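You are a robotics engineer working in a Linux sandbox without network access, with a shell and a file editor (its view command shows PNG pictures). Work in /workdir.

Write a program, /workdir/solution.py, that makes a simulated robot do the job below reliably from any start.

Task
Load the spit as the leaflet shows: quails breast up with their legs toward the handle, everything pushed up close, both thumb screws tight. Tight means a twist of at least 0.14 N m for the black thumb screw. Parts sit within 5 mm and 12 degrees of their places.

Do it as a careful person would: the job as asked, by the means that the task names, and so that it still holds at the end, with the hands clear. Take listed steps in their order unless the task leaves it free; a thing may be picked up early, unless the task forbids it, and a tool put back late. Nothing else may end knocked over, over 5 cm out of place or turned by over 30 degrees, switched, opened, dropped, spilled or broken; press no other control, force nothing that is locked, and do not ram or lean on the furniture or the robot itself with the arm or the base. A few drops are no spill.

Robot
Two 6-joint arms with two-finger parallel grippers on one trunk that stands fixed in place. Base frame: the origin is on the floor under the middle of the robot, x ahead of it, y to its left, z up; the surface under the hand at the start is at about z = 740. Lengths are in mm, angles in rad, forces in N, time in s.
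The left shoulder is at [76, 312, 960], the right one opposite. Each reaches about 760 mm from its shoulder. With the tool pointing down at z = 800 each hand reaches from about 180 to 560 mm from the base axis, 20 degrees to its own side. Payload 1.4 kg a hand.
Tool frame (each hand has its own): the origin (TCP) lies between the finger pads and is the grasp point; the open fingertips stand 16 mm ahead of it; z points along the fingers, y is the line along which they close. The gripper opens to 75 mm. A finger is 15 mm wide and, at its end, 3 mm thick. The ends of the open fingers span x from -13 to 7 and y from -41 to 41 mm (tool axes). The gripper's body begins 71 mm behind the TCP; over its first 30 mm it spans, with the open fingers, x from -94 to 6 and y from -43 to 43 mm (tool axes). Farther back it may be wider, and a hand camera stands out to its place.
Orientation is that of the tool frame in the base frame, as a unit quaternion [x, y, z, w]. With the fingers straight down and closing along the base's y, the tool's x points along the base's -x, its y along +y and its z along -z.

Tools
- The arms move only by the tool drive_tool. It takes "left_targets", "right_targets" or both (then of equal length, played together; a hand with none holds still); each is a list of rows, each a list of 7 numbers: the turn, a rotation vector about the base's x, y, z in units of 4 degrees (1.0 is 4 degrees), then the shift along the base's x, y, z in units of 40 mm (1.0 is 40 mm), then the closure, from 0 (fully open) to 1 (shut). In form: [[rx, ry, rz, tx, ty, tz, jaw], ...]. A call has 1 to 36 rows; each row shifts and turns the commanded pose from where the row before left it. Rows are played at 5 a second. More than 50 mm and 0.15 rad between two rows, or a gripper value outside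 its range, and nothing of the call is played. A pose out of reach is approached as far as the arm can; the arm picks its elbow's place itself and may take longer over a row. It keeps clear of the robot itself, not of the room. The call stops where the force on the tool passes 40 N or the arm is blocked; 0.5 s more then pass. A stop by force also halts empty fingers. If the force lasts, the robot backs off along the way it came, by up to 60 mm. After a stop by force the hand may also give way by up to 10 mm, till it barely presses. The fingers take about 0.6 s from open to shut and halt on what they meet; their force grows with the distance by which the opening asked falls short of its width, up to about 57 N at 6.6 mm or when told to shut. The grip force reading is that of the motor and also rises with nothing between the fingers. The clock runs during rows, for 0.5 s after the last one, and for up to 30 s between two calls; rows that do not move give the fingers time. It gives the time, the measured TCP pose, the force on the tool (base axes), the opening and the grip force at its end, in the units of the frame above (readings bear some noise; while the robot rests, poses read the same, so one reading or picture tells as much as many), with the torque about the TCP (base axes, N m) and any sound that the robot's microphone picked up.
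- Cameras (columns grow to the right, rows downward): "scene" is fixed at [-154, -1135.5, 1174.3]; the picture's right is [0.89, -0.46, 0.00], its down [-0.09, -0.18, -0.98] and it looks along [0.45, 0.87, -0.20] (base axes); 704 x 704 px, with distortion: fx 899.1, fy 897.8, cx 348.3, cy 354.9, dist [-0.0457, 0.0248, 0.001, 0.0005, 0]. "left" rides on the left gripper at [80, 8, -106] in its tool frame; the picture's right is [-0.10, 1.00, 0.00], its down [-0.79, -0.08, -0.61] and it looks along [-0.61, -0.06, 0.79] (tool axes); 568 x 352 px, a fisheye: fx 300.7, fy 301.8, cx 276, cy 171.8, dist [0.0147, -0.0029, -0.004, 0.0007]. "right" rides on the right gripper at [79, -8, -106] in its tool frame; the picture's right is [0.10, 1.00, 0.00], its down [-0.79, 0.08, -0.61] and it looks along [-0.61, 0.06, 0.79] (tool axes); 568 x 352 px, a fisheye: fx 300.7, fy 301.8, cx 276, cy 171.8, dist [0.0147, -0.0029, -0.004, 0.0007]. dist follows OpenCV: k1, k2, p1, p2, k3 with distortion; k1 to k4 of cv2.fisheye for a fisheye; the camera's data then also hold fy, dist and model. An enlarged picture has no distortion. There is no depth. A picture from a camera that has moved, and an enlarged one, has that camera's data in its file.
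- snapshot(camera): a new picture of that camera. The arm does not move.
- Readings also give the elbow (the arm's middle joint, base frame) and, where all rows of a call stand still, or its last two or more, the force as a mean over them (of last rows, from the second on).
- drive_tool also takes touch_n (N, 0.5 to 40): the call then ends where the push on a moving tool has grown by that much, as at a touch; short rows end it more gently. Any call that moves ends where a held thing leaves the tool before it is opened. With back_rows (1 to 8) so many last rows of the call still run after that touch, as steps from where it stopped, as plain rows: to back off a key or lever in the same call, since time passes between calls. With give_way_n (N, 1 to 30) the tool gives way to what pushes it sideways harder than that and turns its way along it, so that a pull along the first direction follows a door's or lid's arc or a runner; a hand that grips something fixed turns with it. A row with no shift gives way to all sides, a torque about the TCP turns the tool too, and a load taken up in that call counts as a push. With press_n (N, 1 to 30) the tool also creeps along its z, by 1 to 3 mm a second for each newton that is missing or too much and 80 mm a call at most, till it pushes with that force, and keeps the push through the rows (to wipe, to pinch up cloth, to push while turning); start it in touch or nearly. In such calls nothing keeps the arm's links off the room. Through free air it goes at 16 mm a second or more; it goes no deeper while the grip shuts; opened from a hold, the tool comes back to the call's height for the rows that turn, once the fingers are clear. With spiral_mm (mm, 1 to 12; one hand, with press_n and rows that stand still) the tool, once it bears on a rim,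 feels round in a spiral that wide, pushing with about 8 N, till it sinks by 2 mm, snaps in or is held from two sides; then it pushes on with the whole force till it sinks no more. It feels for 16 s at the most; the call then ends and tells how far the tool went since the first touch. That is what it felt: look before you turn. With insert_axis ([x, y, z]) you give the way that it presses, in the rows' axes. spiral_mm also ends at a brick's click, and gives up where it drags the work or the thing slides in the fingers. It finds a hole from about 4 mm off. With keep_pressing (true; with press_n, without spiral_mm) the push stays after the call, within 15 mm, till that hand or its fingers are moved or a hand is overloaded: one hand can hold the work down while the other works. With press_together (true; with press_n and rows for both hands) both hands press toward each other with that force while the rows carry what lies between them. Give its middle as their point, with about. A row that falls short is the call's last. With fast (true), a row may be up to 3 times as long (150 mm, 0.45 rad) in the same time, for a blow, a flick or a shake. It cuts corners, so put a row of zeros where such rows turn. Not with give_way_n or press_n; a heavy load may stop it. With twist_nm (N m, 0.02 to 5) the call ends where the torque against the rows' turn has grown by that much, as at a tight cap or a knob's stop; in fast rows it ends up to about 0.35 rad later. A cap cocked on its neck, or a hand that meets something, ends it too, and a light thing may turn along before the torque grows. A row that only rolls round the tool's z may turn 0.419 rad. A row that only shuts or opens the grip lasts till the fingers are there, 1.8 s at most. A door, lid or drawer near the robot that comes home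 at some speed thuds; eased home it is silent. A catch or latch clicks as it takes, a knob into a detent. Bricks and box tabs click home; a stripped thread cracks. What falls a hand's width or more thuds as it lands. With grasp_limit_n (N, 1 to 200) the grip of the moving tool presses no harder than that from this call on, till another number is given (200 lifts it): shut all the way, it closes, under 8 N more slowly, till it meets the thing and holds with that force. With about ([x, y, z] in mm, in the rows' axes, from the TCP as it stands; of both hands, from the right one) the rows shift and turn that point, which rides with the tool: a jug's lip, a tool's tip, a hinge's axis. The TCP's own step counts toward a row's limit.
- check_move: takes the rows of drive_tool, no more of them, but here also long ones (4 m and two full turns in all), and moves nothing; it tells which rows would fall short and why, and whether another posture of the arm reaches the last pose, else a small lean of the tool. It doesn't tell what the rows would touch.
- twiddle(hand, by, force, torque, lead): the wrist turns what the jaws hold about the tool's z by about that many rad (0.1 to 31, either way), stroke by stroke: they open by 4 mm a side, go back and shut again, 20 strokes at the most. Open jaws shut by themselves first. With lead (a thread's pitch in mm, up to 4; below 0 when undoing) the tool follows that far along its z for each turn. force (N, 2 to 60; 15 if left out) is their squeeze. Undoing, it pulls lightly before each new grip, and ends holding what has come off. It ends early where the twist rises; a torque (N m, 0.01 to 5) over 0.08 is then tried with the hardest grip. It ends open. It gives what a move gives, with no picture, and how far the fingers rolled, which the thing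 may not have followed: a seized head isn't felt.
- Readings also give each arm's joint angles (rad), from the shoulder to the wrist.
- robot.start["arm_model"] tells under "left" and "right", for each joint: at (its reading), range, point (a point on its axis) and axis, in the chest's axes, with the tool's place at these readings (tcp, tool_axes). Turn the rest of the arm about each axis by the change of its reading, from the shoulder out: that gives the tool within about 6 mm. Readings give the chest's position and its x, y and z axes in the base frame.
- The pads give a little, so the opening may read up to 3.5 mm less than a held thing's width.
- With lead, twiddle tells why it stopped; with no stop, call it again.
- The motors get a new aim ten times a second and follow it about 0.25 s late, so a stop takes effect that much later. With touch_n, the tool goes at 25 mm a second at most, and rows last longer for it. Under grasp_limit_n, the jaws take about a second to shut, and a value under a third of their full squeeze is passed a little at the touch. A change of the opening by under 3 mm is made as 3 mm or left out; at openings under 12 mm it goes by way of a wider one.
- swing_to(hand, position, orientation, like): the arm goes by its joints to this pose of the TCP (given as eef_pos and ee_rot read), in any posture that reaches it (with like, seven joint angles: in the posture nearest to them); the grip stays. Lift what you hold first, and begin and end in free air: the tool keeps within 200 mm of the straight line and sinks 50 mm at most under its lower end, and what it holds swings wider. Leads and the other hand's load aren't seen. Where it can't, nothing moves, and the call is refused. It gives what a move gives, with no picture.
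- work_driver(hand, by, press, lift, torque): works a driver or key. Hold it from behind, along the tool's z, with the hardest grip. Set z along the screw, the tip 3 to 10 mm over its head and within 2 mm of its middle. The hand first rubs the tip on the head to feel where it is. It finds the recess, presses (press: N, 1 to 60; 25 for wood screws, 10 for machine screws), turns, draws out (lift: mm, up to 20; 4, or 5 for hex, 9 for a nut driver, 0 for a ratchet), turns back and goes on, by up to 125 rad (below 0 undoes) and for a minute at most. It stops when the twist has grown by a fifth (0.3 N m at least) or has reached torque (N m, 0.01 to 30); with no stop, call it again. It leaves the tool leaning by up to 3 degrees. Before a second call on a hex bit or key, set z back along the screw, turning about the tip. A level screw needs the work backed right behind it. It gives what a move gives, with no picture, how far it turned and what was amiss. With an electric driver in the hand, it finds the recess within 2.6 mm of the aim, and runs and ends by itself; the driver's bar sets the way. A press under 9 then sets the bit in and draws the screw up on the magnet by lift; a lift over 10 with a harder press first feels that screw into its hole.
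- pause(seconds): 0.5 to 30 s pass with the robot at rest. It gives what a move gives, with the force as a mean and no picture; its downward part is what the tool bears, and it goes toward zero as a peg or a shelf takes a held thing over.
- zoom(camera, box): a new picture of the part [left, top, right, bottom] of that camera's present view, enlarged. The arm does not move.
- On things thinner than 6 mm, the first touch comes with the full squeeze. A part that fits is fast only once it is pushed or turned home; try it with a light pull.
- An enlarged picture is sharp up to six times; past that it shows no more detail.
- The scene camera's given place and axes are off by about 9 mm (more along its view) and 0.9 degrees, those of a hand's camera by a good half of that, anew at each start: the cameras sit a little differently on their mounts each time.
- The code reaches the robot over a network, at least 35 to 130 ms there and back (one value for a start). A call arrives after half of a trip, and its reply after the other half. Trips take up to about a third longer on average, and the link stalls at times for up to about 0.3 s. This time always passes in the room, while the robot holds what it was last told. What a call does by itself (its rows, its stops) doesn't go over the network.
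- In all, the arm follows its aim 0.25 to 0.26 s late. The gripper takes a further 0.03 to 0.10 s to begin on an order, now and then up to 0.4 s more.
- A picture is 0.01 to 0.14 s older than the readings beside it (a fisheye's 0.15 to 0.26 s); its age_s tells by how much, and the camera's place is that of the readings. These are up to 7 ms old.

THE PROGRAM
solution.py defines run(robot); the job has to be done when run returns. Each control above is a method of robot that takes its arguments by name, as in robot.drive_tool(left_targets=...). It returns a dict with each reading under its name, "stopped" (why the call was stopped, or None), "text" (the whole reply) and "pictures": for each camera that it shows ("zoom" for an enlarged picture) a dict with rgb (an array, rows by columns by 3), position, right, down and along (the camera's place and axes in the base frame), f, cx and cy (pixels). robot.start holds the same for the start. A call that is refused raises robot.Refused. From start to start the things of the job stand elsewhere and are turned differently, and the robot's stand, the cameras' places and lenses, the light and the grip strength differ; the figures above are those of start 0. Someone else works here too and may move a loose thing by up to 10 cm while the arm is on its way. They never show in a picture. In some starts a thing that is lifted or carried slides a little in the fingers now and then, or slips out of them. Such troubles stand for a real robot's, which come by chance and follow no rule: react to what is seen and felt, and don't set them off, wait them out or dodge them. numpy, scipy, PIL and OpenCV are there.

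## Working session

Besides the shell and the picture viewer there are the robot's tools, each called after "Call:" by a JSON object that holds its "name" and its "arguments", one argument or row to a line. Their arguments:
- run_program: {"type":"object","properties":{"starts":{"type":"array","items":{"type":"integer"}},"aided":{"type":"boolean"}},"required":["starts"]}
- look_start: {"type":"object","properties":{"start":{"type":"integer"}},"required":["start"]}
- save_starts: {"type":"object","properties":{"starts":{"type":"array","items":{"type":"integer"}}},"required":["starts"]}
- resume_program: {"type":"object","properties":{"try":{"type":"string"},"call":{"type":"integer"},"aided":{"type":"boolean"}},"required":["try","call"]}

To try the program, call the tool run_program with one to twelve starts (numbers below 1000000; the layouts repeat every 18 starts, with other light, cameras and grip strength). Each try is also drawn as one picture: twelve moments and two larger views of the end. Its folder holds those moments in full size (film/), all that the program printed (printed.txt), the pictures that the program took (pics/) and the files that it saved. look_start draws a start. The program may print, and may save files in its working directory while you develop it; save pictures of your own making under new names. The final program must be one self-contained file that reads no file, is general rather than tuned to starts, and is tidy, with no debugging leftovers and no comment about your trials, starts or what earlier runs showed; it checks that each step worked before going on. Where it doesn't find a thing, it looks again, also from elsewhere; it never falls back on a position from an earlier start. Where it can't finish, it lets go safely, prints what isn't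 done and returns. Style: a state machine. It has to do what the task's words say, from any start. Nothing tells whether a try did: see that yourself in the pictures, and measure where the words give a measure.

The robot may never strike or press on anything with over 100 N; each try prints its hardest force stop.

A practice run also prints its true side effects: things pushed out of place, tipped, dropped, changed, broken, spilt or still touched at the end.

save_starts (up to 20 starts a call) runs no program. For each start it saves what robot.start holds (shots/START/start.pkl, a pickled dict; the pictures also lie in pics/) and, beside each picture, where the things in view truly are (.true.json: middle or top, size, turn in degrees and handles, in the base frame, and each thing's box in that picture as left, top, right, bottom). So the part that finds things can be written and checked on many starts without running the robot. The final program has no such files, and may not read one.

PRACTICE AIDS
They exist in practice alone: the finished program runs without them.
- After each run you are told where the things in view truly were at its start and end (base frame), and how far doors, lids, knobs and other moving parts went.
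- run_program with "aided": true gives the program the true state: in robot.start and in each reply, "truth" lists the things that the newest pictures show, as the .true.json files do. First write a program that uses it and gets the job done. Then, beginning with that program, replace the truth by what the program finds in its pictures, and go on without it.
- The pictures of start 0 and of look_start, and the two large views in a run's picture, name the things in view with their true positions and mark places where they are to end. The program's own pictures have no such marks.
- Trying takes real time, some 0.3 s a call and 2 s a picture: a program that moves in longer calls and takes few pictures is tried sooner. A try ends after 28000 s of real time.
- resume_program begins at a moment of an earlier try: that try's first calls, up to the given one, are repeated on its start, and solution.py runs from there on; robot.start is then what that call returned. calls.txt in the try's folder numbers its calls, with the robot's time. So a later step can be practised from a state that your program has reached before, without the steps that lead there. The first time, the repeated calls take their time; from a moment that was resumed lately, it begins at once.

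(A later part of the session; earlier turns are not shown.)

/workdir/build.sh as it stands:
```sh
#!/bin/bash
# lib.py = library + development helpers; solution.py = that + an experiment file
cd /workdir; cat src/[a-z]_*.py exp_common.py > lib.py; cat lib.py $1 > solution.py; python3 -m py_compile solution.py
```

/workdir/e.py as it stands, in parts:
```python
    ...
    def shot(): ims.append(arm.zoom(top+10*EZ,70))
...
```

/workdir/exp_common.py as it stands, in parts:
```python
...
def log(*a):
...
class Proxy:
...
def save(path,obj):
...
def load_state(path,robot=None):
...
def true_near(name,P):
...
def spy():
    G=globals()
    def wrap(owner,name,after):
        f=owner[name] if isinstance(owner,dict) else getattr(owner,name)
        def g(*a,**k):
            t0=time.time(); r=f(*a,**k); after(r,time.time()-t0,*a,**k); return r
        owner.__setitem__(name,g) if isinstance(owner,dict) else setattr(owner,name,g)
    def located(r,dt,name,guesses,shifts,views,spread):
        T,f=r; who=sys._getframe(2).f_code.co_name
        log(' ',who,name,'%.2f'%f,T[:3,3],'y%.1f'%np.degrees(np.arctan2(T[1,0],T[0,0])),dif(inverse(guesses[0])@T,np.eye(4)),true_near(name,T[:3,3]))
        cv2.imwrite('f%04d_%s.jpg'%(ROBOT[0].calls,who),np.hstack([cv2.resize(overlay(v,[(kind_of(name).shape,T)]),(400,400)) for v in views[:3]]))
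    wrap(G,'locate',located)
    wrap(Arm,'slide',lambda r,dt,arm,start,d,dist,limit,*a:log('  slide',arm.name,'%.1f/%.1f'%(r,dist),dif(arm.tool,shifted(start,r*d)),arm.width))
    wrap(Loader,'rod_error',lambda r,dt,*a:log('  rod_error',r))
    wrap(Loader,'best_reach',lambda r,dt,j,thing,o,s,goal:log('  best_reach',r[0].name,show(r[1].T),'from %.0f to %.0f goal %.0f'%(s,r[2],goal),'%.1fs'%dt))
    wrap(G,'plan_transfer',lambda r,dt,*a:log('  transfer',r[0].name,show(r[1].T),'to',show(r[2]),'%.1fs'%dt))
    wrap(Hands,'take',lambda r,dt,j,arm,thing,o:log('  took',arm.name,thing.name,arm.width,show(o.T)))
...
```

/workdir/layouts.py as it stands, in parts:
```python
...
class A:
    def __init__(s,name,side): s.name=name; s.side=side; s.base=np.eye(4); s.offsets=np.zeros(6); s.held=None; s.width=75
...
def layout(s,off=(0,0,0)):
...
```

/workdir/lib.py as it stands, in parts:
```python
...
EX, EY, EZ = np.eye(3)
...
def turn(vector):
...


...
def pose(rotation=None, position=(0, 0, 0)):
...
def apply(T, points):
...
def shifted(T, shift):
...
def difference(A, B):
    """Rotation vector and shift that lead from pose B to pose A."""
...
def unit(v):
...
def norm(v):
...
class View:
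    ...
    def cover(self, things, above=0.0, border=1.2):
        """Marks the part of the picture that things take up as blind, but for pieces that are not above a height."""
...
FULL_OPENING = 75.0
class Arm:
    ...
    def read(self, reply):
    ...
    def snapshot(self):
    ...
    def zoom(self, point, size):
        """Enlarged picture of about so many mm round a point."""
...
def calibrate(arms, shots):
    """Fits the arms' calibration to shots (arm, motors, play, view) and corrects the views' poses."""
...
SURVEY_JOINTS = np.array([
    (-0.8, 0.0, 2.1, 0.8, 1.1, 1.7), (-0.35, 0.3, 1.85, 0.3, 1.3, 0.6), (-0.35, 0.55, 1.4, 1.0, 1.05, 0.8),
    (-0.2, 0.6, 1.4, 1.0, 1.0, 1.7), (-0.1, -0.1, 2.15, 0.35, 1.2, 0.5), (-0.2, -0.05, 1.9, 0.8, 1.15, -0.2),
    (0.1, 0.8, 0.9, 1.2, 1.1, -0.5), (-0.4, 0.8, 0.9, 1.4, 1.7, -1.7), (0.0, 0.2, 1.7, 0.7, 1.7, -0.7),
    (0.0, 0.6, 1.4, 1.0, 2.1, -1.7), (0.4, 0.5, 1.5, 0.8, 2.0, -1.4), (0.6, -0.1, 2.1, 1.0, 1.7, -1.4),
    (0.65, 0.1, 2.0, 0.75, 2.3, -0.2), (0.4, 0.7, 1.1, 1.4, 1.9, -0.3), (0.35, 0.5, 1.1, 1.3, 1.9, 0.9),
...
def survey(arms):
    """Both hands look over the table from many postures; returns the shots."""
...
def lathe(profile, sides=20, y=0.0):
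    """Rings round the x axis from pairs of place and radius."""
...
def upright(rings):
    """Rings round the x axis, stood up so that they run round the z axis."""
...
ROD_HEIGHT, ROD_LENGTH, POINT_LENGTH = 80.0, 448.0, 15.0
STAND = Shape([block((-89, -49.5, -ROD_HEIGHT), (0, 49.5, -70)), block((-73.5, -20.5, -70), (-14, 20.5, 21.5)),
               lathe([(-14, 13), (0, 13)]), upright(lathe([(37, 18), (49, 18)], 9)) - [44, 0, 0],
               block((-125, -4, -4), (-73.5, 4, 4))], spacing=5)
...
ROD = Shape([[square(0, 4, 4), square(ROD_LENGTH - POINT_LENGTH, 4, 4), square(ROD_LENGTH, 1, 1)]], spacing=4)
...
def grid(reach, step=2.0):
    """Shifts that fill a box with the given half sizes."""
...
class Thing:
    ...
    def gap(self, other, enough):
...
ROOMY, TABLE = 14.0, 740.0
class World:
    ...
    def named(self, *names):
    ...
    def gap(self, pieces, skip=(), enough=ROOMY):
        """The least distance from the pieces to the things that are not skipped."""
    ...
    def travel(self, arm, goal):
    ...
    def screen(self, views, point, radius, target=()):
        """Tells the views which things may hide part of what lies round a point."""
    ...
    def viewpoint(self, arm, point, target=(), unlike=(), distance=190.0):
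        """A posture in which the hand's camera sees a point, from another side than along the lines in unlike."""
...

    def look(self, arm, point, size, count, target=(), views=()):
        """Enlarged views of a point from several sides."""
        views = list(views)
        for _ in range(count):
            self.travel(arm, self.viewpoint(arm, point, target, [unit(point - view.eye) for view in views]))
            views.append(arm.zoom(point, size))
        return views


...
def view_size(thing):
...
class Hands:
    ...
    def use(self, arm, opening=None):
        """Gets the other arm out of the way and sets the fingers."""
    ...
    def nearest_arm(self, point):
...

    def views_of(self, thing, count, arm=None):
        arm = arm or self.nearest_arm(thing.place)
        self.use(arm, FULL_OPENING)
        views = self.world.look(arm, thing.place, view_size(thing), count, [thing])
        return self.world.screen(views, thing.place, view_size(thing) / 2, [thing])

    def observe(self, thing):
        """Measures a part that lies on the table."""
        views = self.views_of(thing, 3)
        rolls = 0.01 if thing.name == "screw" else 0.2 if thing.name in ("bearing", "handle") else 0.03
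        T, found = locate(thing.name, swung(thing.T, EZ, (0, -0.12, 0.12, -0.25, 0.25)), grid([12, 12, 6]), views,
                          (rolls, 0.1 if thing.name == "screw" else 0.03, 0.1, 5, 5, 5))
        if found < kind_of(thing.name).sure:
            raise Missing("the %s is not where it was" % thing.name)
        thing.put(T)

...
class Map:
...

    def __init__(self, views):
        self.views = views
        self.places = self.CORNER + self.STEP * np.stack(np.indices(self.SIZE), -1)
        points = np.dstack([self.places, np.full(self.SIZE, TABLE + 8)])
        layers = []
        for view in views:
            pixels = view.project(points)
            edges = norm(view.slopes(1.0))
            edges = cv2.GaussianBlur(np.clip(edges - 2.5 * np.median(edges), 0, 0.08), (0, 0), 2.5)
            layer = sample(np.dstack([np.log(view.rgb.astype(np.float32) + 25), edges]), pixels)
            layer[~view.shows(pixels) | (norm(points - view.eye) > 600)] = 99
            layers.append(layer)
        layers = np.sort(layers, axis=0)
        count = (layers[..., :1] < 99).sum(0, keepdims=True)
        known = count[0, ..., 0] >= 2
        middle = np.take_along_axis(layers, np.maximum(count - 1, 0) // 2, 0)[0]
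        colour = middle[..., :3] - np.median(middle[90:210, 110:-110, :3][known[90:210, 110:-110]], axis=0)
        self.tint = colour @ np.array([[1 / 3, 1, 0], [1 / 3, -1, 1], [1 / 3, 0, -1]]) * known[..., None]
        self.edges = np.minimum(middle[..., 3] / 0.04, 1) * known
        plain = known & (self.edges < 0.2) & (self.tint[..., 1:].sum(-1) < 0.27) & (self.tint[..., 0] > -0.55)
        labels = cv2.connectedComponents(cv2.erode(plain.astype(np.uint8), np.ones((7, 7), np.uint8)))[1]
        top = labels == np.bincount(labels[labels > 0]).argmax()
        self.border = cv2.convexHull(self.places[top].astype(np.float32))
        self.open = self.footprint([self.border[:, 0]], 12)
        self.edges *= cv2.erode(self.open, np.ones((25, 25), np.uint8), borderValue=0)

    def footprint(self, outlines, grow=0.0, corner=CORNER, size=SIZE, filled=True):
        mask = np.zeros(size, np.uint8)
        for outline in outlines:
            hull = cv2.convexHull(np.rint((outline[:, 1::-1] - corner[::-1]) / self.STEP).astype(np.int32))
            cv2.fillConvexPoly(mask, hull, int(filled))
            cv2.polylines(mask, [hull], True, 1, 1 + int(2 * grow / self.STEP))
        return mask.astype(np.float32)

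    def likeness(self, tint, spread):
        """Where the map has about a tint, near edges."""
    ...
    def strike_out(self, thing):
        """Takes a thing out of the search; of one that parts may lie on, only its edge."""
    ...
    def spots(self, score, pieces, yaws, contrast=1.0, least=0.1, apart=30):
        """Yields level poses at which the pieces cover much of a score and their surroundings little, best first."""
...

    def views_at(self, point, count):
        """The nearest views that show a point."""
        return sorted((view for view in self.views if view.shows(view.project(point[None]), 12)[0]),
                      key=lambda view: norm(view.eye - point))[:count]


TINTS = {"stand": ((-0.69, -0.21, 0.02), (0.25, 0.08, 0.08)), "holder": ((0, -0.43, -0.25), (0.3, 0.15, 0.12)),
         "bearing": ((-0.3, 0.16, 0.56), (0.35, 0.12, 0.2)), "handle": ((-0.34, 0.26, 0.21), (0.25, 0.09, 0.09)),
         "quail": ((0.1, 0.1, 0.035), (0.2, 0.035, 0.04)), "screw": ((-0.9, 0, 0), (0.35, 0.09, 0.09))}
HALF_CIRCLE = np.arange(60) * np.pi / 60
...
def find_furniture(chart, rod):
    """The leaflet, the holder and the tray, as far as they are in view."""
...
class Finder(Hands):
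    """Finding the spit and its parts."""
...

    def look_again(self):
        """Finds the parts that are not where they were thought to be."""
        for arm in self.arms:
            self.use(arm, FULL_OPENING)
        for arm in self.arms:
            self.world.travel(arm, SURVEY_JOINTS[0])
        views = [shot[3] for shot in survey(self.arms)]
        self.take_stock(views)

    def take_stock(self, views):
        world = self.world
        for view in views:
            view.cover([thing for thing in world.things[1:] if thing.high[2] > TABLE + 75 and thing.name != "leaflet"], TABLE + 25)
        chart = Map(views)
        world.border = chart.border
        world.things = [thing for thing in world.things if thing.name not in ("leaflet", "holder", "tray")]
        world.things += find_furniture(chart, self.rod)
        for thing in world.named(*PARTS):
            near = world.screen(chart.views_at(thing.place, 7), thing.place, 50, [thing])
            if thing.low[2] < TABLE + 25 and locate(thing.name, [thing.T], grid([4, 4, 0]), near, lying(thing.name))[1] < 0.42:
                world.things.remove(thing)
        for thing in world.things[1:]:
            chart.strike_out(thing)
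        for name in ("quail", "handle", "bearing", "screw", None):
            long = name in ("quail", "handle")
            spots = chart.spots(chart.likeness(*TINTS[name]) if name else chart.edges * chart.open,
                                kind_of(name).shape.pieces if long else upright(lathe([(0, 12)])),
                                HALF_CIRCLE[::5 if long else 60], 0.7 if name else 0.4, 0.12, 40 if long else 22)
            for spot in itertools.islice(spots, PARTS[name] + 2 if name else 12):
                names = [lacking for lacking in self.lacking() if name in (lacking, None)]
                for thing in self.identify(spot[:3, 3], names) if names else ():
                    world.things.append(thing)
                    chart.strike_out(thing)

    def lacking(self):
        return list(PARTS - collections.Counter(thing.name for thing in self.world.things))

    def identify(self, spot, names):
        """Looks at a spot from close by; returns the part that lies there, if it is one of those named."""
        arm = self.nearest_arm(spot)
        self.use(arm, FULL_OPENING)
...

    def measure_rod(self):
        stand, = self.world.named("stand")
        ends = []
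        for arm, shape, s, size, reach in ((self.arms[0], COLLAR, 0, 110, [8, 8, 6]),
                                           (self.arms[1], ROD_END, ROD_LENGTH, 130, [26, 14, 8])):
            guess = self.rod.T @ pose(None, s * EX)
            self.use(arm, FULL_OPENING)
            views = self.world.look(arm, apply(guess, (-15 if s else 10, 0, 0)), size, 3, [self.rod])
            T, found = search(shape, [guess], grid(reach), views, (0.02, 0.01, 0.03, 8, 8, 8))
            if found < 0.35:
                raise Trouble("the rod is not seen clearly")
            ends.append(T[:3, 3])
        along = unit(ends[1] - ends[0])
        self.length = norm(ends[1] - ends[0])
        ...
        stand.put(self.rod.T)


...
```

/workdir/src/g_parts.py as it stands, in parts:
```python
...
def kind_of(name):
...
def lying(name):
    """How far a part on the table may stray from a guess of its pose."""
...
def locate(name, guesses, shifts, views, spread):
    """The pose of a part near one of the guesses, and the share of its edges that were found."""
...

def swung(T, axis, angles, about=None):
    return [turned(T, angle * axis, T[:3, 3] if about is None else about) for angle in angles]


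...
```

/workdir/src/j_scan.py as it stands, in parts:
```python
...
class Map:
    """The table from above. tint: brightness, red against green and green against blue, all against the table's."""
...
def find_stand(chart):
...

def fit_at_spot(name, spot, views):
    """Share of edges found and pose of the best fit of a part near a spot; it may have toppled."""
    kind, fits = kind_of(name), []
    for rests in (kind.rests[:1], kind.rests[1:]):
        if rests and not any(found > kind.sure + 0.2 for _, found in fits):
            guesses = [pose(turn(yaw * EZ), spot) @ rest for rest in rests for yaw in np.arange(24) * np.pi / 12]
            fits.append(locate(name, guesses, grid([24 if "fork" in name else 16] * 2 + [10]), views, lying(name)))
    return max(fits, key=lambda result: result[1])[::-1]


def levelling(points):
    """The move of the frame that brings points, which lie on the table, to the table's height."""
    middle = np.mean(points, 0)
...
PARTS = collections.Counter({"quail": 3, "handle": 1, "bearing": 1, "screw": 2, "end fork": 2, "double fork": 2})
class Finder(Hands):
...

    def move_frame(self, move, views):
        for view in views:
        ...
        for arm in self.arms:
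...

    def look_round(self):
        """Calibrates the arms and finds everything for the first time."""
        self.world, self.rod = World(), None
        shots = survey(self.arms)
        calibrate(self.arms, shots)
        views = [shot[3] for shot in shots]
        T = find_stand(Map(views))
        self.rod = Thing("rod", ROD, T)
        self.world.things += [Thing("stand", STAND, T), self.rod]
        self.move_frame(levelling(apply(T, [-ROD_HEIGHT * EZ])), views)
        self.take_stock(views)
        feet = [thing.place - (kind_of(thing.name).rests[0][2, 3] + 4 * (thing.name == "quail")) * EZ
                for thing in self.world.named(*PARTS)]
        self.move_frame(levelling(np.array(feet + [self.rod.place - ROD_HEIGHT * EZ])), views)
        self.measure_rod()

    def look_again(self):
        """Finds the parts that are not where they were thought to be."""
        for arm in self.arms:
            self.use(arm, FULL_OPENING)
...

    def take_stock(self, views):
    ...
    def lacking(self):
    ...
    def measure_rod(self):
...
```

View /workdir/start0/pics/000_scene.png

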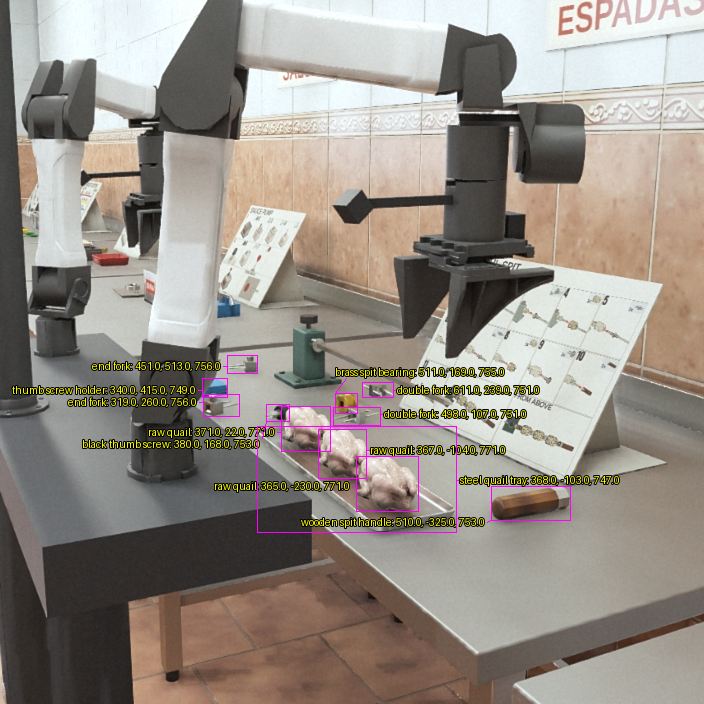

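Call:
{"name": "run_program", "arguments": {
  "starts": [7],
  "aided": true
}}

```text
start 7: the program crashed; ended at 137 s after 90 calls; force stops 0; side effects: none; picture: runs/040_start7/film.png
truly, at the start (base frame, mm): brass spit bearing middle [317.0, 133.0, 755.0], turned 93.0 degrees; end fork middle [437.0, 362.0, 756.0], turned -148.0 degrees; raw quail middle [431.0, -86.0, 771.0], turned -98.0 degrees; double fork middle [468.0, 145.0, 751.0], turned 27.0 degrees; raw quail middle [403.0, -209.0, 771.0], turned -107.0 degrees; double fork middle [480.0, 255.0, 751.0], turned 45.0 degrees; raw quail middle [377.0, -332.0, 771.0], turned -99.0 degrees; end fork middle [381.0, 249.0, 756.0], turned 104.0 degrees; wooden spit handle middle [598.0, -269.0, 753.0], turned -108.0 degrees; black thumb screw middle [432.0, 607.0, 753.0], turned -170.0 degrees; black thumb screw middle [464.0, 458.0, 753.0], turned 104.0 degrees; thumb screw holder middle [340.0, 415.0, 749.0], turned -90.0 degrees; steel quail tray middle [404.0, -208.0, 747.0], turned -102.0 degrees
truly, at the end (base frame, mm): brass spit bearing middle [317.0, 133.0, 755.0], turned 93.0 degrees; end fork middle [437.0, 362.0, 756.0], turned -148.0 degrees; raw quail middle [431.0, -86.0, 771.0], turned -98.0 degrees; double fork middle [468.0, 145.0, 751.0], turned 27.0 degrees; raw quail middle [403.0, -209.0, 771.0], turned -107.0 degrees; double fork middle [480.0, 255.0, 751.0], turned 45.0 degrees; raw quail middle [377.0, -332.0, 771.0], turned -99.0 degrees; end fork middle [381.0, 249.0, 756.0], turned 104.0 degrees; wooden spit handle middle [598.0, -269.0, 753.0], turned -108.0 degrees; black thumb screw middle [432.0, 607.0, 753.0], turned -170.0 degrees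; black thumb screw middle [464.0, 458.0, 753.0], turned 104.0 degrees; steel quail tray middle [404.0, -208.0, 747.0], turned -102.0 degrees; thumb screw holder middle [340.0, 415.0, 749.0], turned -90.0 degrees
Traceback (most recent call last):
  File "solution.py", line 2222, in run
    try: state=getattr(job,state)()
               ~~~~~~~~~~~~~~~~~~^^
  File "solution.py", line 2040, in survey
    self.look_round()
    ~~~~~~~~~~~~~~~^^
  File "solution.py", line 1607, in look_round
    self.take_stock(views)
    ~~~~~~~~~~~~~~~^^^^^^^
  File "solution.py", line 1643, in take_stock
    for thing in self.identify(spot[:3, 3], names) if names else ():
                 ~~~~~~~~~~~~~^^^^^^^^^^^^^^^^^^^^
  File "solution.py", line 2196, in g
    t0=time.time(); r=f(*a,**k); after(r,time.time()-t0,*a,**k); return r
                      ~^^^^^^^^
  File "solution.py", line 1654, in identify
    views = self.world.screen(self.world.look(arm, spot + 16 * EZ, 150, 3, distance=230), spot, 70)
                              ~~~~~~~~~~~~~~~^^^^^^^^^^^^^^^^^^^^^^^^^^^^^^^^^^^^^^^^^^^
TypeError: World.look() got an unexpected keyword argument 'distance'
```

```bash
cd /workdir && sed -i 's/self.world.look(arm, spot + 16 \* EZ, 150, 3, distance=230)/self.world.look(arm, spot + 16 * EZ, 150, 3)/' src/j_scan.py && python3 -m pyflakes lib.py 2>/dev/null | head; ./build.sh exp9.py
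```

```text
(no output)
```

Call:
{"name": "run_program", "arguments": {
  "starts": [7],
  "aided": true
}}

```text
start 7: the program crashed; ended at 173 s after 108 calls; force stops 0; side effects: none; picture: runs/041_start7/film.png
truly, at the start (base frame, mm): brass spit bearing middle [317.0, 133.0, 755.0], turned 93.0 degrees; end fork middle [437.0, 362.0, 756.0], turned -148.0 degrees; raw quail middle [431.0, -86.0, 771.0], turned -98.0 degrees; double fork middle [468.0, 145.0, 751.0], turned 27.0 degrees; raw quail middle [403.0, -209.0, 771.0], turned -107.0 degrees; double fork middle [480.0, 255.0, 751.0], turned 45.0 degrees; raw quail middle [377.0, -332.0, 771.0], turned -99.0 degrees; end fork middle [381.0, 249.0, 756.0], turned 104.0 degrees; wooden spit handle middle [598.0, -269.0, 753.0], turned -108.0 degrees; black thumb screw middle [432.0, 607.0, 753.0], turned -170.0 degrees; black thumb screw middle [464.0, 458.0, 753.0], turned 104.0 degrees; thumb screw holder middle [340.0, 415.0, 749.0], turned -90.0 degrees; steel quail tray middle [404.0, -208.0, 747.0], turned -102.0 degrees
truly, at the end (base frame, mm): brass spit bearing middle [317.0, 133.0, 755.0], turned 93.0 degrees; end fork middle [437.0, 362.0, 756.0], turned -148.0 degrees; raw quail middle [431.0, -86.0, 771.0], turned -98.0 degrees; double fork middle [468.0, 145.0, 751.0], turned 27.0 degrees; raw quail middle [403.0, -209.0, 771.0], turned -107.0 degrees; double fork middle [480.0, 255.0, 751.0], turned 45.0 degrees; raw quail middle [377.0, -332.0, 771.0], turned -99.0 degrees; end fork middle [381.0, 249.0, 756.0], turned 104.0 degrees; wooden spit handle middle [598.0, -269.0, 753.0], turned -108.0 degrees; black thumb screw middle [432.0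, 607.0, 753.0], turned -170.0 degrees; black thumb screw middle [464.0, 458.0, 753.0], turned 104.0 degrees; steel quail tray middle [404.0, -208.0, 747.0], turned -102.0 degrees; thumb screw holder middle [340.0, 415.0, 749.0], turned -90.0 degrees
Traceback (most recent call last):
  File "solution.py", line 2222, in run
    try: state=getattr(job,state)()
               ~~~~~~~~~~~~~~~~~~^^
  File "solution.py", line 2040, in survey
    self.look_round()
    ~~~~~~~~~~~~~~~^^
  File "solution.py", line 1607, in look_round
    self.take_stock(views)
    ~~~~~~~~~~~~~~~^^^^^^^
  File "solution.py", line 1643, in take_stock
    for thing in self.identify(spot[:3, 3], names) if names else ():
                 ~~~~~~~~~~~~~^^^^^^^^^^^^^^^^^^^^
  File "solution.py", line 2196, in g
    t0=time.time(); r=f(*a,**k); after(r,time.time()-t0,*a,**k); return r
                      ~^^^^^^^^
  File "solution.py", line 1657, in identify
    return [thing] * (found > kind_of(name).sure and self.world.gap([thing], enough=1.0) > -8)
           ~~~~~~~~^~~~~~~~~~~~~~~~~~~~~~~~~~~~~~~~~~~~~~~~~~~~~~~~~~~~~~~~~~~~~~~~~~~~~~~~~~~
TypeError: can't multiply sequence by non-int of type 'numpy.bool'
```

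```bash
cd /workdir; cut -c1-230 runs/041_start7/log.txt | head -150
```

```text
   0 STATE survey bearing
  99   fit_at_spot quail 0.64 [ 400.5 -209.7  768.3] y-107.0 turn[  -0.4   -0.2 -107.1] shift[ -7.5 -17.7   6.8] TRUE [403, -209, 771] y-107 t0
  99   identify [ 408. -192.  740.] ['quail'] ['quail']
 108   fit_at_spot quail 0.32 [ 375.3 -335.9  769.7] y-93.5 turn[ -0.4  -0.3 -93.5] shift[ 1.3 -3.9  8.2] TRUE [377, -332, 771] y-99 t0
```

```bash
cd /workdir && ls runs/041_start7 && tail -3 runs/041_start7/calls.txt | cut -c1-200 && python3 mont.py v/m.png 1 1 runs/041_start7/f0099*.jpg runs/041_start7/f0108*.jpg
```

```text
calls.txt
f0099_fit_at_spot.jpg
f0108_fit_at_spot.jpg
film
film.png
log.txt
pics
printed.txt
solution.py
106 171.4 s drive_tool
107 172.8 s pause
108 172.8 s zoom
```

View /workdir/v/m.png

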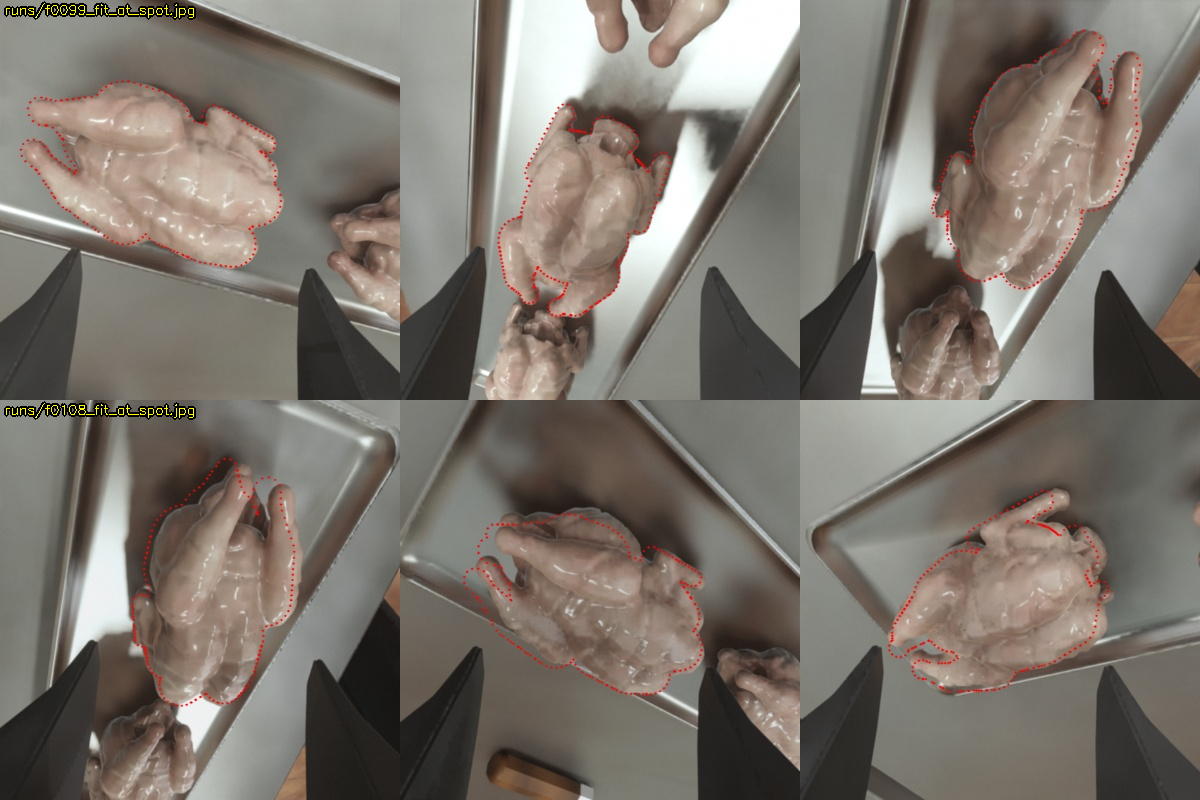

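```bash
cd /workdir && ls runs/041_start7/pics | tail -4 && python3 - <<'EOF'
g=open('src/g_parts.py').read()
a=g.index('def fit_at_spot'); b=g.index('def swung(')
g=g[:a]+'''def fit_at_spot(name, spot, views):
    """Share of edges found and pose of the best fit of a part near a spot; it may have toppled."""
    kind, fits = kind_of(name), []
    for rests in (kind.rests[:1], kind.rests[1:]):
        if rests and not any(found > kind.sure + 0.2 for _, found in fits):
            guesses = [pose(turn(yaw * EZ), spot) @ rest for rest in rests for yaw in np.arange(24) * np.pi / 12]
            fits.append(locate(name, guesses, grid([24 if "fork" in name else 18] * 2 + [10]), views, lying(name)))
            fits.append(locate(name, swung(fits[-1][0], EZ, np.arange(-3, 4) * 0.05), grid([8, 8, 4]), views, lying(name)))
    return max(fits, key=lambda result: result[1])[::-1]


'''+g[b:]
open('src/g_parts.py','w').write(g)
j=open('src/j_scan.py').read()
j=j.replace("return [thing] * (found > kind_of(name).sure and self.world.gap([thing], enough=1.0) > -8)","return [thing] if found > kind_of(name).sure and self.world.gap([thing], enough=1.0) > -8 else []")
a=j.index('    def look_round'); b=j.index('    def look_again')
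j=j[:a]+'''    def look_round(self):
        """Calibrates the arms and finds the stand; returns the views."""
        self.world, self.rod = World(), None
        shots = survey(self.arms)
        calibrate(self.arms, shots)
        views = [shot[3] for shot in shots]
        T = find_stand(Map(views))
        self.rod = Thing("rod", ROD, T)
        self.world.things += [Thing("stand", STAND, T), self.rod]
        self.move_frame(levelling(apply(T, [-ROD_HEIGHT * EZ])), views)
        return views

    def level(self):
        """Sets the frame level with the table that the parts lie on."""
        feet = [thing.place - (kind_of(thing.name).rests[0][2, 3] + 4 * (thing.name == "quail")) * EZ
                for thing in self.world.named(*PARTS)]
        self.move_frame(levelling(np.array(feet + [self.rod.place - ROD_HEIGHT * EZ])))

'''+j[b:]
j=j.replace("def move_frame(self, move, views):","def move_frame(self, move, views=()):")
open('src/j_scan.py','w').write(j)
m=open('src/m_job.py').read()
m=m.replace('''        self.look_round()
        return "search" if self.lacking() else "clear"
''','''        self.views = self.look_round()
        return "find_parts"

    def find_parts(self):
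        self.take_stock(self.views)
        self.views = None
        self.level()
        self.measure_rod()
        return "search" if self.lacking() else "clear"
''').replace("self.part = self.arm = self.flip = None","self.views = self.part = self.arm = self.flip = None")
open('src/m_job.py','w').write(m)
s=open('exp_common.py').read()
s=s.replace("""    wrap(G,'locate',located)
""","""    wrap(G,'locate',located)
    wrap(Arm,'_view',lambda v,dt,*a:setattr(v,'call',ROBOT[0].calls))
""")
s=s.replace("""        cv2.imwrite('f%04d_%s.jpg'""","""        thin=[copy.copy(v) for v in views]
        for v in thin: v.rgb=None; v.blind=np.packbits(v.blind)
        if hasattr(views[0],'call'): save('f%04d_%s_%s.pkl'%(ROBOT[0].calls,who,name[:2]),dict(name=name,guesses=guesses,shifts=shifts.astype(np.float32),views=thin,spread=spread,T=T,f=f,truth=true_near(name,T[:3,3])))
        if who=='fit_at_spot' and (len(guesses)>9 or f<.4): return
        cv2.imwrite('f%04d_%s.jpg'""")
s=s.replace("""        log(' ',who,name,'%.2f'%f""","""        if who!='fit_at_spot' or (len(guesses)<9 and f>.35): log(' ',who,name,'%.2f'%f""")
open('exp_common.py','w').write(s)
open('dev.py','a').write('''
import glob
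def fitcase(path):
    D=load_state(path); folder=os.path.dirname(path)
    for v in D['views']:
        f=glob.glob(folder+'/pics/%03d_*.png'%v.call); f=[x for x in f if 'zoom' in x] or f
        v.rgb=cv2.imread(f[0])[...,::-1].copy(); v.blind=np.unpackbits(v.blind)[:v.rgb.shape[0]*v.rgb.shape[1]].reshape(v.rgb.shape[:2])>0
    return D
''')
EOF
./build.sh exp9.py
```

```text
126_zoom.json
126_zoom.png
129_zoom.json
129_zoom.png
```

Call:
{"name": "run_program", "arguments": {
  "starts": [7],
  "aided": true
}}

```text
start 7: the program ran to its end; ended at 540 s after 262 calls; force stops 0; side effects: none; picture: runs/042_start7/film.png
truly, at the start (base frame, mm): brass spit bearing middle [317.0, 133.0, 755.0], turned 93.0 degrees; end fork middle [437.0, 362.0, 756.0], turned -148.0 degrees; raw quail middle [431.0, -86.0, 771.0], turned -98.0 degrees; double fork middle [468.0, 145.0, 751.0], turned 27.0 degrees; raw quail middle [403.0, -209.0, 771.0], turned -107.0 degrees; double fork middle [480.0, 255.0, 751.0], turned 45.0 degrees; raw quail middle [377.0, -332.0, 771.0], turned -99.0 degrees; end fork middle [381.0, 249.0, 756.0], turned 104.0 degrees; wooden spit handle middle [598.0, -269.0, 753.0], turned -108.0 degrees; black thumb screw middle [432.0, 607.0, 753.0], turned -170.0 degrees; black thumb screw middle [464.0, 458.0, 753.0], turned 104.0 degrees; thumb screw holder middle [340.0, 415.0, 749.0], turned -90.0 degrees; steel quail tray middle [404.0, -208.0, 747.0], turned -102.0 degrees
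truly, at the end (base frame, mm): brass spit bearing middle [322.0, 66.0, 755.0], turned 93.0 degrees; end fork middle [437.0, 362.0, 756.0], turned -148.0 degrees; raw quail middle [431.0, -86.0, 771.0], turned -98.0 degrees; double fork middle [468.0, 145.0, 751.0], turned 27.0 degrees; raw quail middle [403.0, -209.0, 771.0], turned -107.0 degrees; double fork middle [480.0, 255.0, 751.0], turned 45.0 degrees; raw quail middle [377.0, -332.0, 771.0], turned -99.0 degrees; end fork middle [381.0, 249.0, 756.0], turned 104.0 degrees; wooden spit handle middle [598.0, -269.0, 753.0], turned -108.0 degrees; black thumb screw middle [432.0, 607.0, 753.0], turned -170.0 degrees; black thumb screw middle [464.0, 458.0, 753.0], turned 104.0 degrees; thumb screw holder middle [340.0, 415.0, 749.0], turned -90.0 degrees; steel quail tray middle [404.0, -208.0, 747.0], turned -102.0 degrees; leaflet middle [759.0, 68.0, 873.0], turned -76.0 degrees
TROUBLE the bearing is not where it was
```

```bash
cd /workdir; cut -c1-200 runs/042_start7/log.txt | head -150
```

```text
   0 STATE survey bearing
  89    took 184s
  90 CHECK find_parts call 90 t 135.4
  90 STATE find_parts bearing
 100   fit_at_spot quail 0.65 [ 399.8 -209.5  768. ] y-107.2 turn[ 0.  -0.1  8.6] shift[ 0.1  0.  -0. ] TRUE [403, -209, 771] y-107 t0
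 100   identify [ 412. -190.  740.] ['quail'] ['quail']
 109   fit_at_spot quail 0.63 [ 373.5 -333.3  768.5] y-99.4 turn[ 0.  -0.1  8.7] shift[-0.1 -0.  -0. ] TRUE [377, -332, 771] y-99 t0
 109   identify [ 376. -338.  740.] ['quail'] ['quail']
 118   identify [434. -62. 740.] ['quail'] []
 127   identify [ 448. -100.  740.] ['quail'] []
 136   identify [ 436. -158.  740.] ['quail'] []
 145   fit_at_spot handle 0.73 [ 595.6 -268.2  755.1] y-108.3 turn[ 0.  -0.1  8.6] shift[-0.  -0.1  0.1] TRUE [598, -269, 753] y-108 t0
 145   identify [ 602. -272.  740.] ['handle'] ['handle']
 155   fit_at_spot bearing 0.56 [312.  132.9 758. ] y-87.1 turn[-1.  -0.3  8.7] shift[-0.  0. -0.] TRUE [322, 66, 755] y93 t0
 155   identify [314. 132. 740.] ['bearing'] ['bearing']
 164   fit_at_spot screw 0.82 [444.8 455.8 754.3] y14.1 turn[-0.1 -0.1  8.8] shift[ 0. -0. -0.] TRUE [464, 458, 753] y104 t90
 164   identify [448. 458. 740.] ['screw'] ['screw']
 173   fit_at_spot screw 0.74 [427.4 594.9 754.2] y99.9 turn[ 0.2 -0.   8.5] shift[-0.  0. -0.] TRUE [432, 607, 753] y-170 t90
 173   identify [428. 598. 740.] ['screw'] ['screw']
 182   fit_at_spot end fork 0.71 [445.8 371.6 751.8] y-147.5 turn[0.3 0.6 9.4] shift[-0.3  0.1 -0.1] TRUE [437, 362, 756] y-148 t0
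 182   fit_at_spot double fork 0.42 [442.2 369.4 752.7] y31.7 turn[0.  0.1 8.4] shift[-0.2 -0.6 -0.6] TRUE [480, 255, 751] y45 t0
 182   identify [454. 374. 740.] ['quail', 'end fork', 'double fork'] ['end fork']
 191   fit_at_spot end fork 0.72 [379.3 232.  753. ] y104.9 turn[0.4 0.2 8.4] shift[-0.   0.2  0.1] TRUE [381, 249, 756] y104 t0
 191   fit_at_spot double fork 0.41 [378.  235.3 754.2] y-75.9 turn[-0.6  0.   8.7] shift[ 0.2  0.  -0.1] TRUE [480, 255, 751] y45 t0
 191   identify [382. 224. 740.] ['quail', 'end fork', 'double fork'] ['end fork']
 200   fit_at_spot double fork 0.66 [474.2 255.6 752. ] y45.3 turn[-0.   0.2  8.5] shift[ 0.  -0.  -0.2] TRUE [480, 255, 751] y45 t0
 200   identify [474. 264. 740.] ['quail', 'double fork'] ['double fork']
 210   identify [ 422. -116.  740.] ['quail', 'double fork'] []
 220   fit_at_spot double fork 0.70 [462.1 145.5 752.7] y-152.7 turn[-0.5 -0.9  7.7] shift[ 1.3 -0.2  1.4] TRUE [468, 145, 751] y27 t0
 220   identify [466. 134. 740.] ['quail', 'double fork'] ['double fork']
 230   fit_at_spot quail 0.62 [426.4 -86.9 768.1] y-98.5 turn[-0.5  0.2 13.7] shift[3.6 3.1 2.2] TRUE [431, -86, 771] y-98 t0
 230   identify [412. -70. 740.] ['quail'] ['quail']
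 250   rod [534.5 341.4 819.8] x[  0.4 -57.3  -0.1] z[ 0.  -0.1 57.3] 446.77372969307
 250    took 483s
 251 CHECK clear call 251 t 515.7
 251 STATE clear bearing
 251   best_mount 1.5 quail [ 399.6 -209.5  765.3]
 251   best_mount 0.9 handle [ 595.5 -268.2  753.6]
 251   best_mount inf screw [444.7 455.7 752.9]
 251   best_mount inf end fork [445.7 371.5 750.3]
 251   best_mount inf double fork [474.  255.6 750.7]
 251   best_mount inf double fork [462.  145.5 751. ]
 251   best_mount 1.4 quail [426.3 -86.9 765.8]
 251    took 2s
 252 CHECK fetch call 252 t 518.3
 252 STATE fetch bearing
 262   observe bearing 0.01 [312.1 132.5 755.1] y-101.1 turn[ -0.2   0.5 -14.1] shift[ 0.4  0.2 -0.2] TRUE [322, 66, 755] y93 t0
 262 TROUBLE Missing('the bearing is not where it was') Traceback (most recent call last):
  File "solution.py", line 2237, in run
    try: state=getattr(job,state)()
               ~~~~~~~~~~~~~~~~~~^^
  File "solution.py", line 2082, in fetch
    self.observe(part)
    ~~~~~~~~~~~~^^^^^^
  File "solution.py", line 1395, in observe
    raise Missing("the %s is not where it was" % thing.name)
<run_path>.Missing: the bearing is not where it was
```

```bash
cd /workdir && ls -t q*.py | head -3; cat $(ls -t q*.py | head -1); ls old | head -30; cat exp8.py
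```

```text
q5.py
q6.py
q7.py
from layouts import *
out={}
for s in range(18):
    D=load_state(f'surveys/{s}.pkl'); views=[x[3] for x in D['shots']]; S=find_stand(Map(views)); G=levelling(apply(S,[(0,0,-80)])); S=G@S
    for v in views: v.T=G@v.T; v.cover([Thing('',STAND,S),Thing('',ROD,S)],765)
    M=Map(views); th={t.name:t for t in find_furniture(M,Thing('',ROD,S))}
    tr=truth_of(s); h=[t for t in tr if 'holder' in t['name']][0]; c=np.array({1:[490,140,819],17:[590,190,819]}.get(s,np.array(h['centre'])+[200,-75,70]),float)
    c[1]=round((S[1,3]-th['holder'].place[1]+h['centre'][1]-40)/50)*50+40
    q=np.mean([t['centre'] for t in tr if 'raw' in t['name']],0); a=th['tray'].place-S[:3,3]; b=q-c; dy=np.arctan2(b[1],b[0])-np.arctan2(a[1],a[0])
    F=pose(turn(dy*EZ),c)@pose(None,-S[:3,3]); L=F@th['leaflet'].T; B=apply(F,np.c_[M.border[:,0],np.zeros(len(M.border))])[:,:2]
    out[s]=dict(collar=c,leaflet=flat([*L[:2,3],740],deg(yawof(L))),border=B.astype(np.float32)[:,None]); print(s,c,L[:2,3],'%.0f'%yawof(L),'dyaw %.1f'%np.degrees(dy),'edge %.0f'%B[:,0].min())
pickle.dump(out,open('surveys/furniture.pkl','wb'))
boxcam.py
exp1.py
exp2.py
exp3.py
exp4.py
geo.py
kin.py
sfm.py
src_ctx5
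src_v1
t1.py
t10.py
t11.py
t12.py
t13.py
t14.py
t15.py
t16.py
t17.py
t18.py
t2.py
t3.py
t4.py
t5.py
t6.py
t7.py
t8.py
t9.py
def run(robot):
    robot=Proxy(robot); job=Loader(robot); seen={}
    f=robot.r.snapshot
    def note(r):
        for t in r.get('truth',[]): seen[(t['name'],tuple(np.round(np.array(t['centre'])/20)))]=t
    note(robot.start)
    def snap(**k):
        r=f(**k); note(r); return r
    robot.snapshot=snap
    shots=survey(job.arms); gap,n=calibrate(job.arms,shots)
    sc=robot.snapshot(camera='scene')['pictures']['scene']
    save('survey.pkl',dict(job=job,shots=shots,seen=list(seen.values()),scene=sc,n=n,gap=gap)); print(n.min(),n.mean())
```

```bash
cd /workdir && python3 - <<'EOF'
j=open('src/j_scan.py').read()
a=j.index('    def look_again'); b=j.index('    def measure_rod')
j=j[:a]+'''    def look_again(self):
        """Looks over the whole table for the parts that are not where they were thought to be."""
        for arm in self.arms:
            self.use(arm, FULL_OPENING)
        for arm in self.arms:
            self.world.travel(arm, SURVEY_JOINTS[0])
        self.take_stock(self.chart_table([shot[3] for shot in survey(self.arms)]))

    def look_near(self, place):
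        """Looks round a place for the parts that are not where they were thought to be."""
        arm, point, views = self.nearest_arm(place), np.r_[place[:2], TABLE + 15], []
        self.use(arm, FULL_OPENING)
        for _ in range(5):
            self.world.travel(arm, self.world.viewpoint(arm, point, (), [unit(point - view.eye) for view in views], 240))
            views.append(arm.snapshot())
        self.take_stock(self.chart(views, self.world.border))

    def chart(self, views, border=None):
        tall = [thing for thing in self.world.things[1:] if thing.high[2] > TABLE + 75 and thing.name != "leaflet"]
        for view in views:
            view.cover(tall, TABLE + 25)
        return Map(views, border)

    def chart_table(self, views):
        """Maps the whole table and places the furniture on it."""
        chart, world = self.chart(views), self.world
        world.border = chart.border
        world.things = [thing for thing in world.things if thing.name not in ("leaflet", "holder", "tray")]
        world.things += find_furniture(chart, self.rod)
        return chart

    def take_stock(self, chart):
        """Forgets the parts that have gone from their places, and finds those that are lacking."""
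        world, doubtful = self.world, []
        for thing in world.named(*PARTS):
            near = world.screen(chart.views_at(thing.place, 7), thing.place, 50, [thing])
            if thing.low[2] < TABLE + 25 and len(near) > 3 and \\
                    locate(thing.name, [thing.T], grid([4, 4, 0]), near, lying(thing.name))[1] < 0.3:
                world.things.remove(thing)
        for thing in world.things[1:]:
            chart.strike_out(thing)
        for name in ("quail", "handle", "bearing", "screw", None):
            for spot in itertools.islice(chart.spots_of(name), PARTS[name] + 2 if name else 12):
                names = [lacking for lacking in self.lacking() if name in (lacking, None)]
                if names:
                    found, lead, thing = self.identify(spot[:3, 3], names, chart.views_at(spot[:3, 3], 7))
                    if found > kind_of(thing.name).sure + 0.1 and lead > 0.08:
                        world.things.append(thing)
                        chart.strike_out(thing)
                    else:
                        doubtful.append((found + 0.1 * bool(name), thing.place if found > 0.4 else spot[:3, 3]))
        tried = []
        for _, place in sorted(doubtful, key=lambda entry: -entry[0]):
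            place = np.r_[place[:2], TABLE]
            if self.lacking() and all(norm((place - other)[:2]) > 24 for other in tried + [
                    thing.place for thing in world.named(*PARTS) if thing.low[2] < TABLE + 25]):
                tried.append(place)
                found, _, thing = self.identify(place, self.lacking(), self.close_views(place + 16 * EZ, 150, 3))
                if found > kind_of(thing.name).sure:
                    world.things.append(thing)

    def lacking(self):
        return list(PARTS - collections.Counter(thing.name for thing in self.world.things))

    def identify(self, spot, names, views):
        """The named part that fits best near a spot, after the share of its edges found and its lead over the others."""
        fits = []
        for name in names:
            found, T = fit_at_spot(name, spot, self.world.screen(views, spot, 70))
            thing = Thing(name, kind_of(name).shape, T)
            fits.append((found * (self.world.gap([thing], enough=1.0) > -8), thing))
        fits.sort(key=lambda entry: -entry[0])
        return fits[0][0], fits[0][0] - (fits[1][0] if fits[1:] else 0), fits[0][1]

'''+j[b:]
j=j.replace('''    def __init__(self, views):
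        self.views = views''','''    def __init__(self, views, border=None):
        self.views = views''')
j=j.replace('''        colour = middle[..., :3] - np.median(middle[90:210, 110:-110, :3][known[90:210, 110:-110]], axis=0)
''','''        central = known & (np.abs(self.places - (480, 0)) < (120, 500)).all(-1)
        colour = middle[..., :3] - np.median(middle[central if border is None else known, :3], axis=0)
''')
j=j.replace('''        plain = known & (self.edges < 0.2) & (self.tint[..., 1:].sum(-1) < 0.27) & (self.tint[..., 0] > -0.55)
        labels = cv2.connectedComponents(cv2.erode(plain.astype(np.uint8), np.ones((7, 7), np.uint8)))[1]
        top = labels == np.bincount(labels[labels > 0]).argmax()
        self.border = cv2.convexHull(self.places[top].astype(np.float32))
''','''        self.border = self.table_border(known) if border is None else border
''')
j=j.replace('''    def footprint(''','''    def table_border(self, known):
        plain = known & (self.edges < 0.2) & (self.tint[..., 1:].sum(-1) < 0.27) & (self.tint[..., 0] > -0.55)
        labels = cv2.connectedComponents(cv2.erode(plain.astype(np.uint8), np.ones((7, 7), np.uint8)))[1]
        return cv2.convexHull(self.places[labels == np.bincount(labels[labels > 0]).argmax()].astype(np.float32))

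    def footprint(''')
j=j.replace('''    def views_at(''','''    def spots_of(self, name):
        """Yields the likely places of a part that has a colour of its own; without a name, of anything with edges."""
        if name in ("quail", "handle"):
            return self.spots(self.likeness(*TINTS[name]), kind_of(name).shape.pieces, HALF_CIRCLE[::5], 0.7, 0.12, 40)
        score, contrast = (self.likeness(*TINTS[name]), 0.7) if name else (self.edges * self.open, 0.4)
        return self.spots(score, upright(lathe([(0, 12)])), [0.0], contrast, 0.12, 22)

    def views_at(''')
j=j.replace('''            self.use(arm, FULL_OPENING)
            views = self.world.look(arm, apply(guess, (-15 if s else 10, 0, 0)), size, 3, [self.rod])
''','''            views = self.close_views(apply(guess, (-15 if s else 10, 0, 0)), size, 3, [self.rod], arm)
''')
open('src/j_scan.py','w').write(j)
i=open('src/i_hands.py').read()
a=i.index('    def views_of'); b=i.index('    def observe')
i=i[:a]+'''    def close_views(self, point, size, count, target=(), arm=None):
        """Enlarged views of a point from several sides."""
        arm, views = arm or self.nearest_arm(point), []
        self.use(arm, FULL_OPENING)
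        for _ in range(count):
            self.world.travel(arm, self.world.viewpoint(arm, point, target, [unit(point - view.eye) for view in views]))
            views.append(arm.zoom(point, size))
        return views

    def views_of(self, thing, count):
        views = self.close_views(thing.place, view_size(thing), count, [thing])
        return self.world.screen(views, thing.place, view_size(thing) / 2, [thing])

'''+i[b:]
open('src/i_hands.py','w').write(i)
w=open('src/f_world.py').read()
w=w[:w.index('\n    def look(self')]
open('src/f_world.py','w').write(w)
g=open('src/g_parts.py').read()
g=g.replace('grid([24 if "fork" in name else 18] * 2 + [10])','grid([18 if name in ("screw", "bearing") else 30] * 2 + [10])')
open('src/g_parts.py','w').write(g)
m=open('src/m_job.py').read()
m=m.replace("self.take_stock(self.views)","self.take_stock(self.chart_table(self.views))")
open('src/m_job.py','w').write(m)
EOF
./build.sh exp9.py; cat > t5.py <<'EOF'
from layouts import *
import lib
for s in map(int,sys.argv[1:]):
    t0=time.time()
    D=load_state(f'surveys/{s}.pkl'); views=[x[3] for x in D['shots']]; S=find_stand(Map(views)); G=levelling(apply(S,[(0,0,-80)])); S=G@S
    for v in views: v.T=G@v.T
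    job=Finder.__new__(Finder); job.world=World(); job.rod=Thing('rod',ROD,S); job.world.things+=[Thing('stand',STAND,S),job.rod]
    L=layout(s); off=S[:3,3]-L.rod.place; truth=[(t.name,t.place+off,t.T) for t in L.world.named(*PARTS)]
    near=lambda P,names=PARTS:min([(norm((p-P)[:2]),n,T) for n,p,T in truth if n in names],key=lambda e:e[0])
    out=[]
    def close(place,*a): out.append('CLOSE(%s %.0f)'%near(place)[1::-1]); return None
    job.close_views=close; idf=job.identify
    def identify(spot,names,vs):
        if vs is None:
            d,n,T=near(spot); return (0.7 if d<32 and n in names else 0),1,Thing(n,kind_of(n).shape,shifted(T,off))
        f,lead,th=idf(spot,names,vs); d,n,T=near(th.place,[th.name]); ok=d<12 and min(norm(difference(T@a,th.T)[:3]) if th.name not in('screw','bearing','handle') else 0 for a in kind_of(th.name).alike)<.2
        acc=f>kind_of(th.name).sure+.1 and lead>.08
        if acc or ok or f>.45: out.append('%s%s %.2f%s'%('' if ok else 'FALSE' if acc else 'f:',th.name[:2],f,'' if acc else '?'))
        return f,lead,th
    job.identify=identify
    job.take_stock(job.chart_table(views)); print(s,*out,'LACK' if job.lacking() else '',job.lacking() or '','%.0fs'%(time.time()-t0),flush=True)
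EOF
(python3 t5.py 0 1 2 3 4 5 6 7 8 > o1.txt 2>&1 & python3 t5.py 9 10 11 12 13 14 15 16 17 > o2.txt 2>&1; wait); cat o1.txt o2.txt
```

```text
Still running in the background as job /tmp/bash_jobs.1000/0064bb6c4677 (pid 7130).
```

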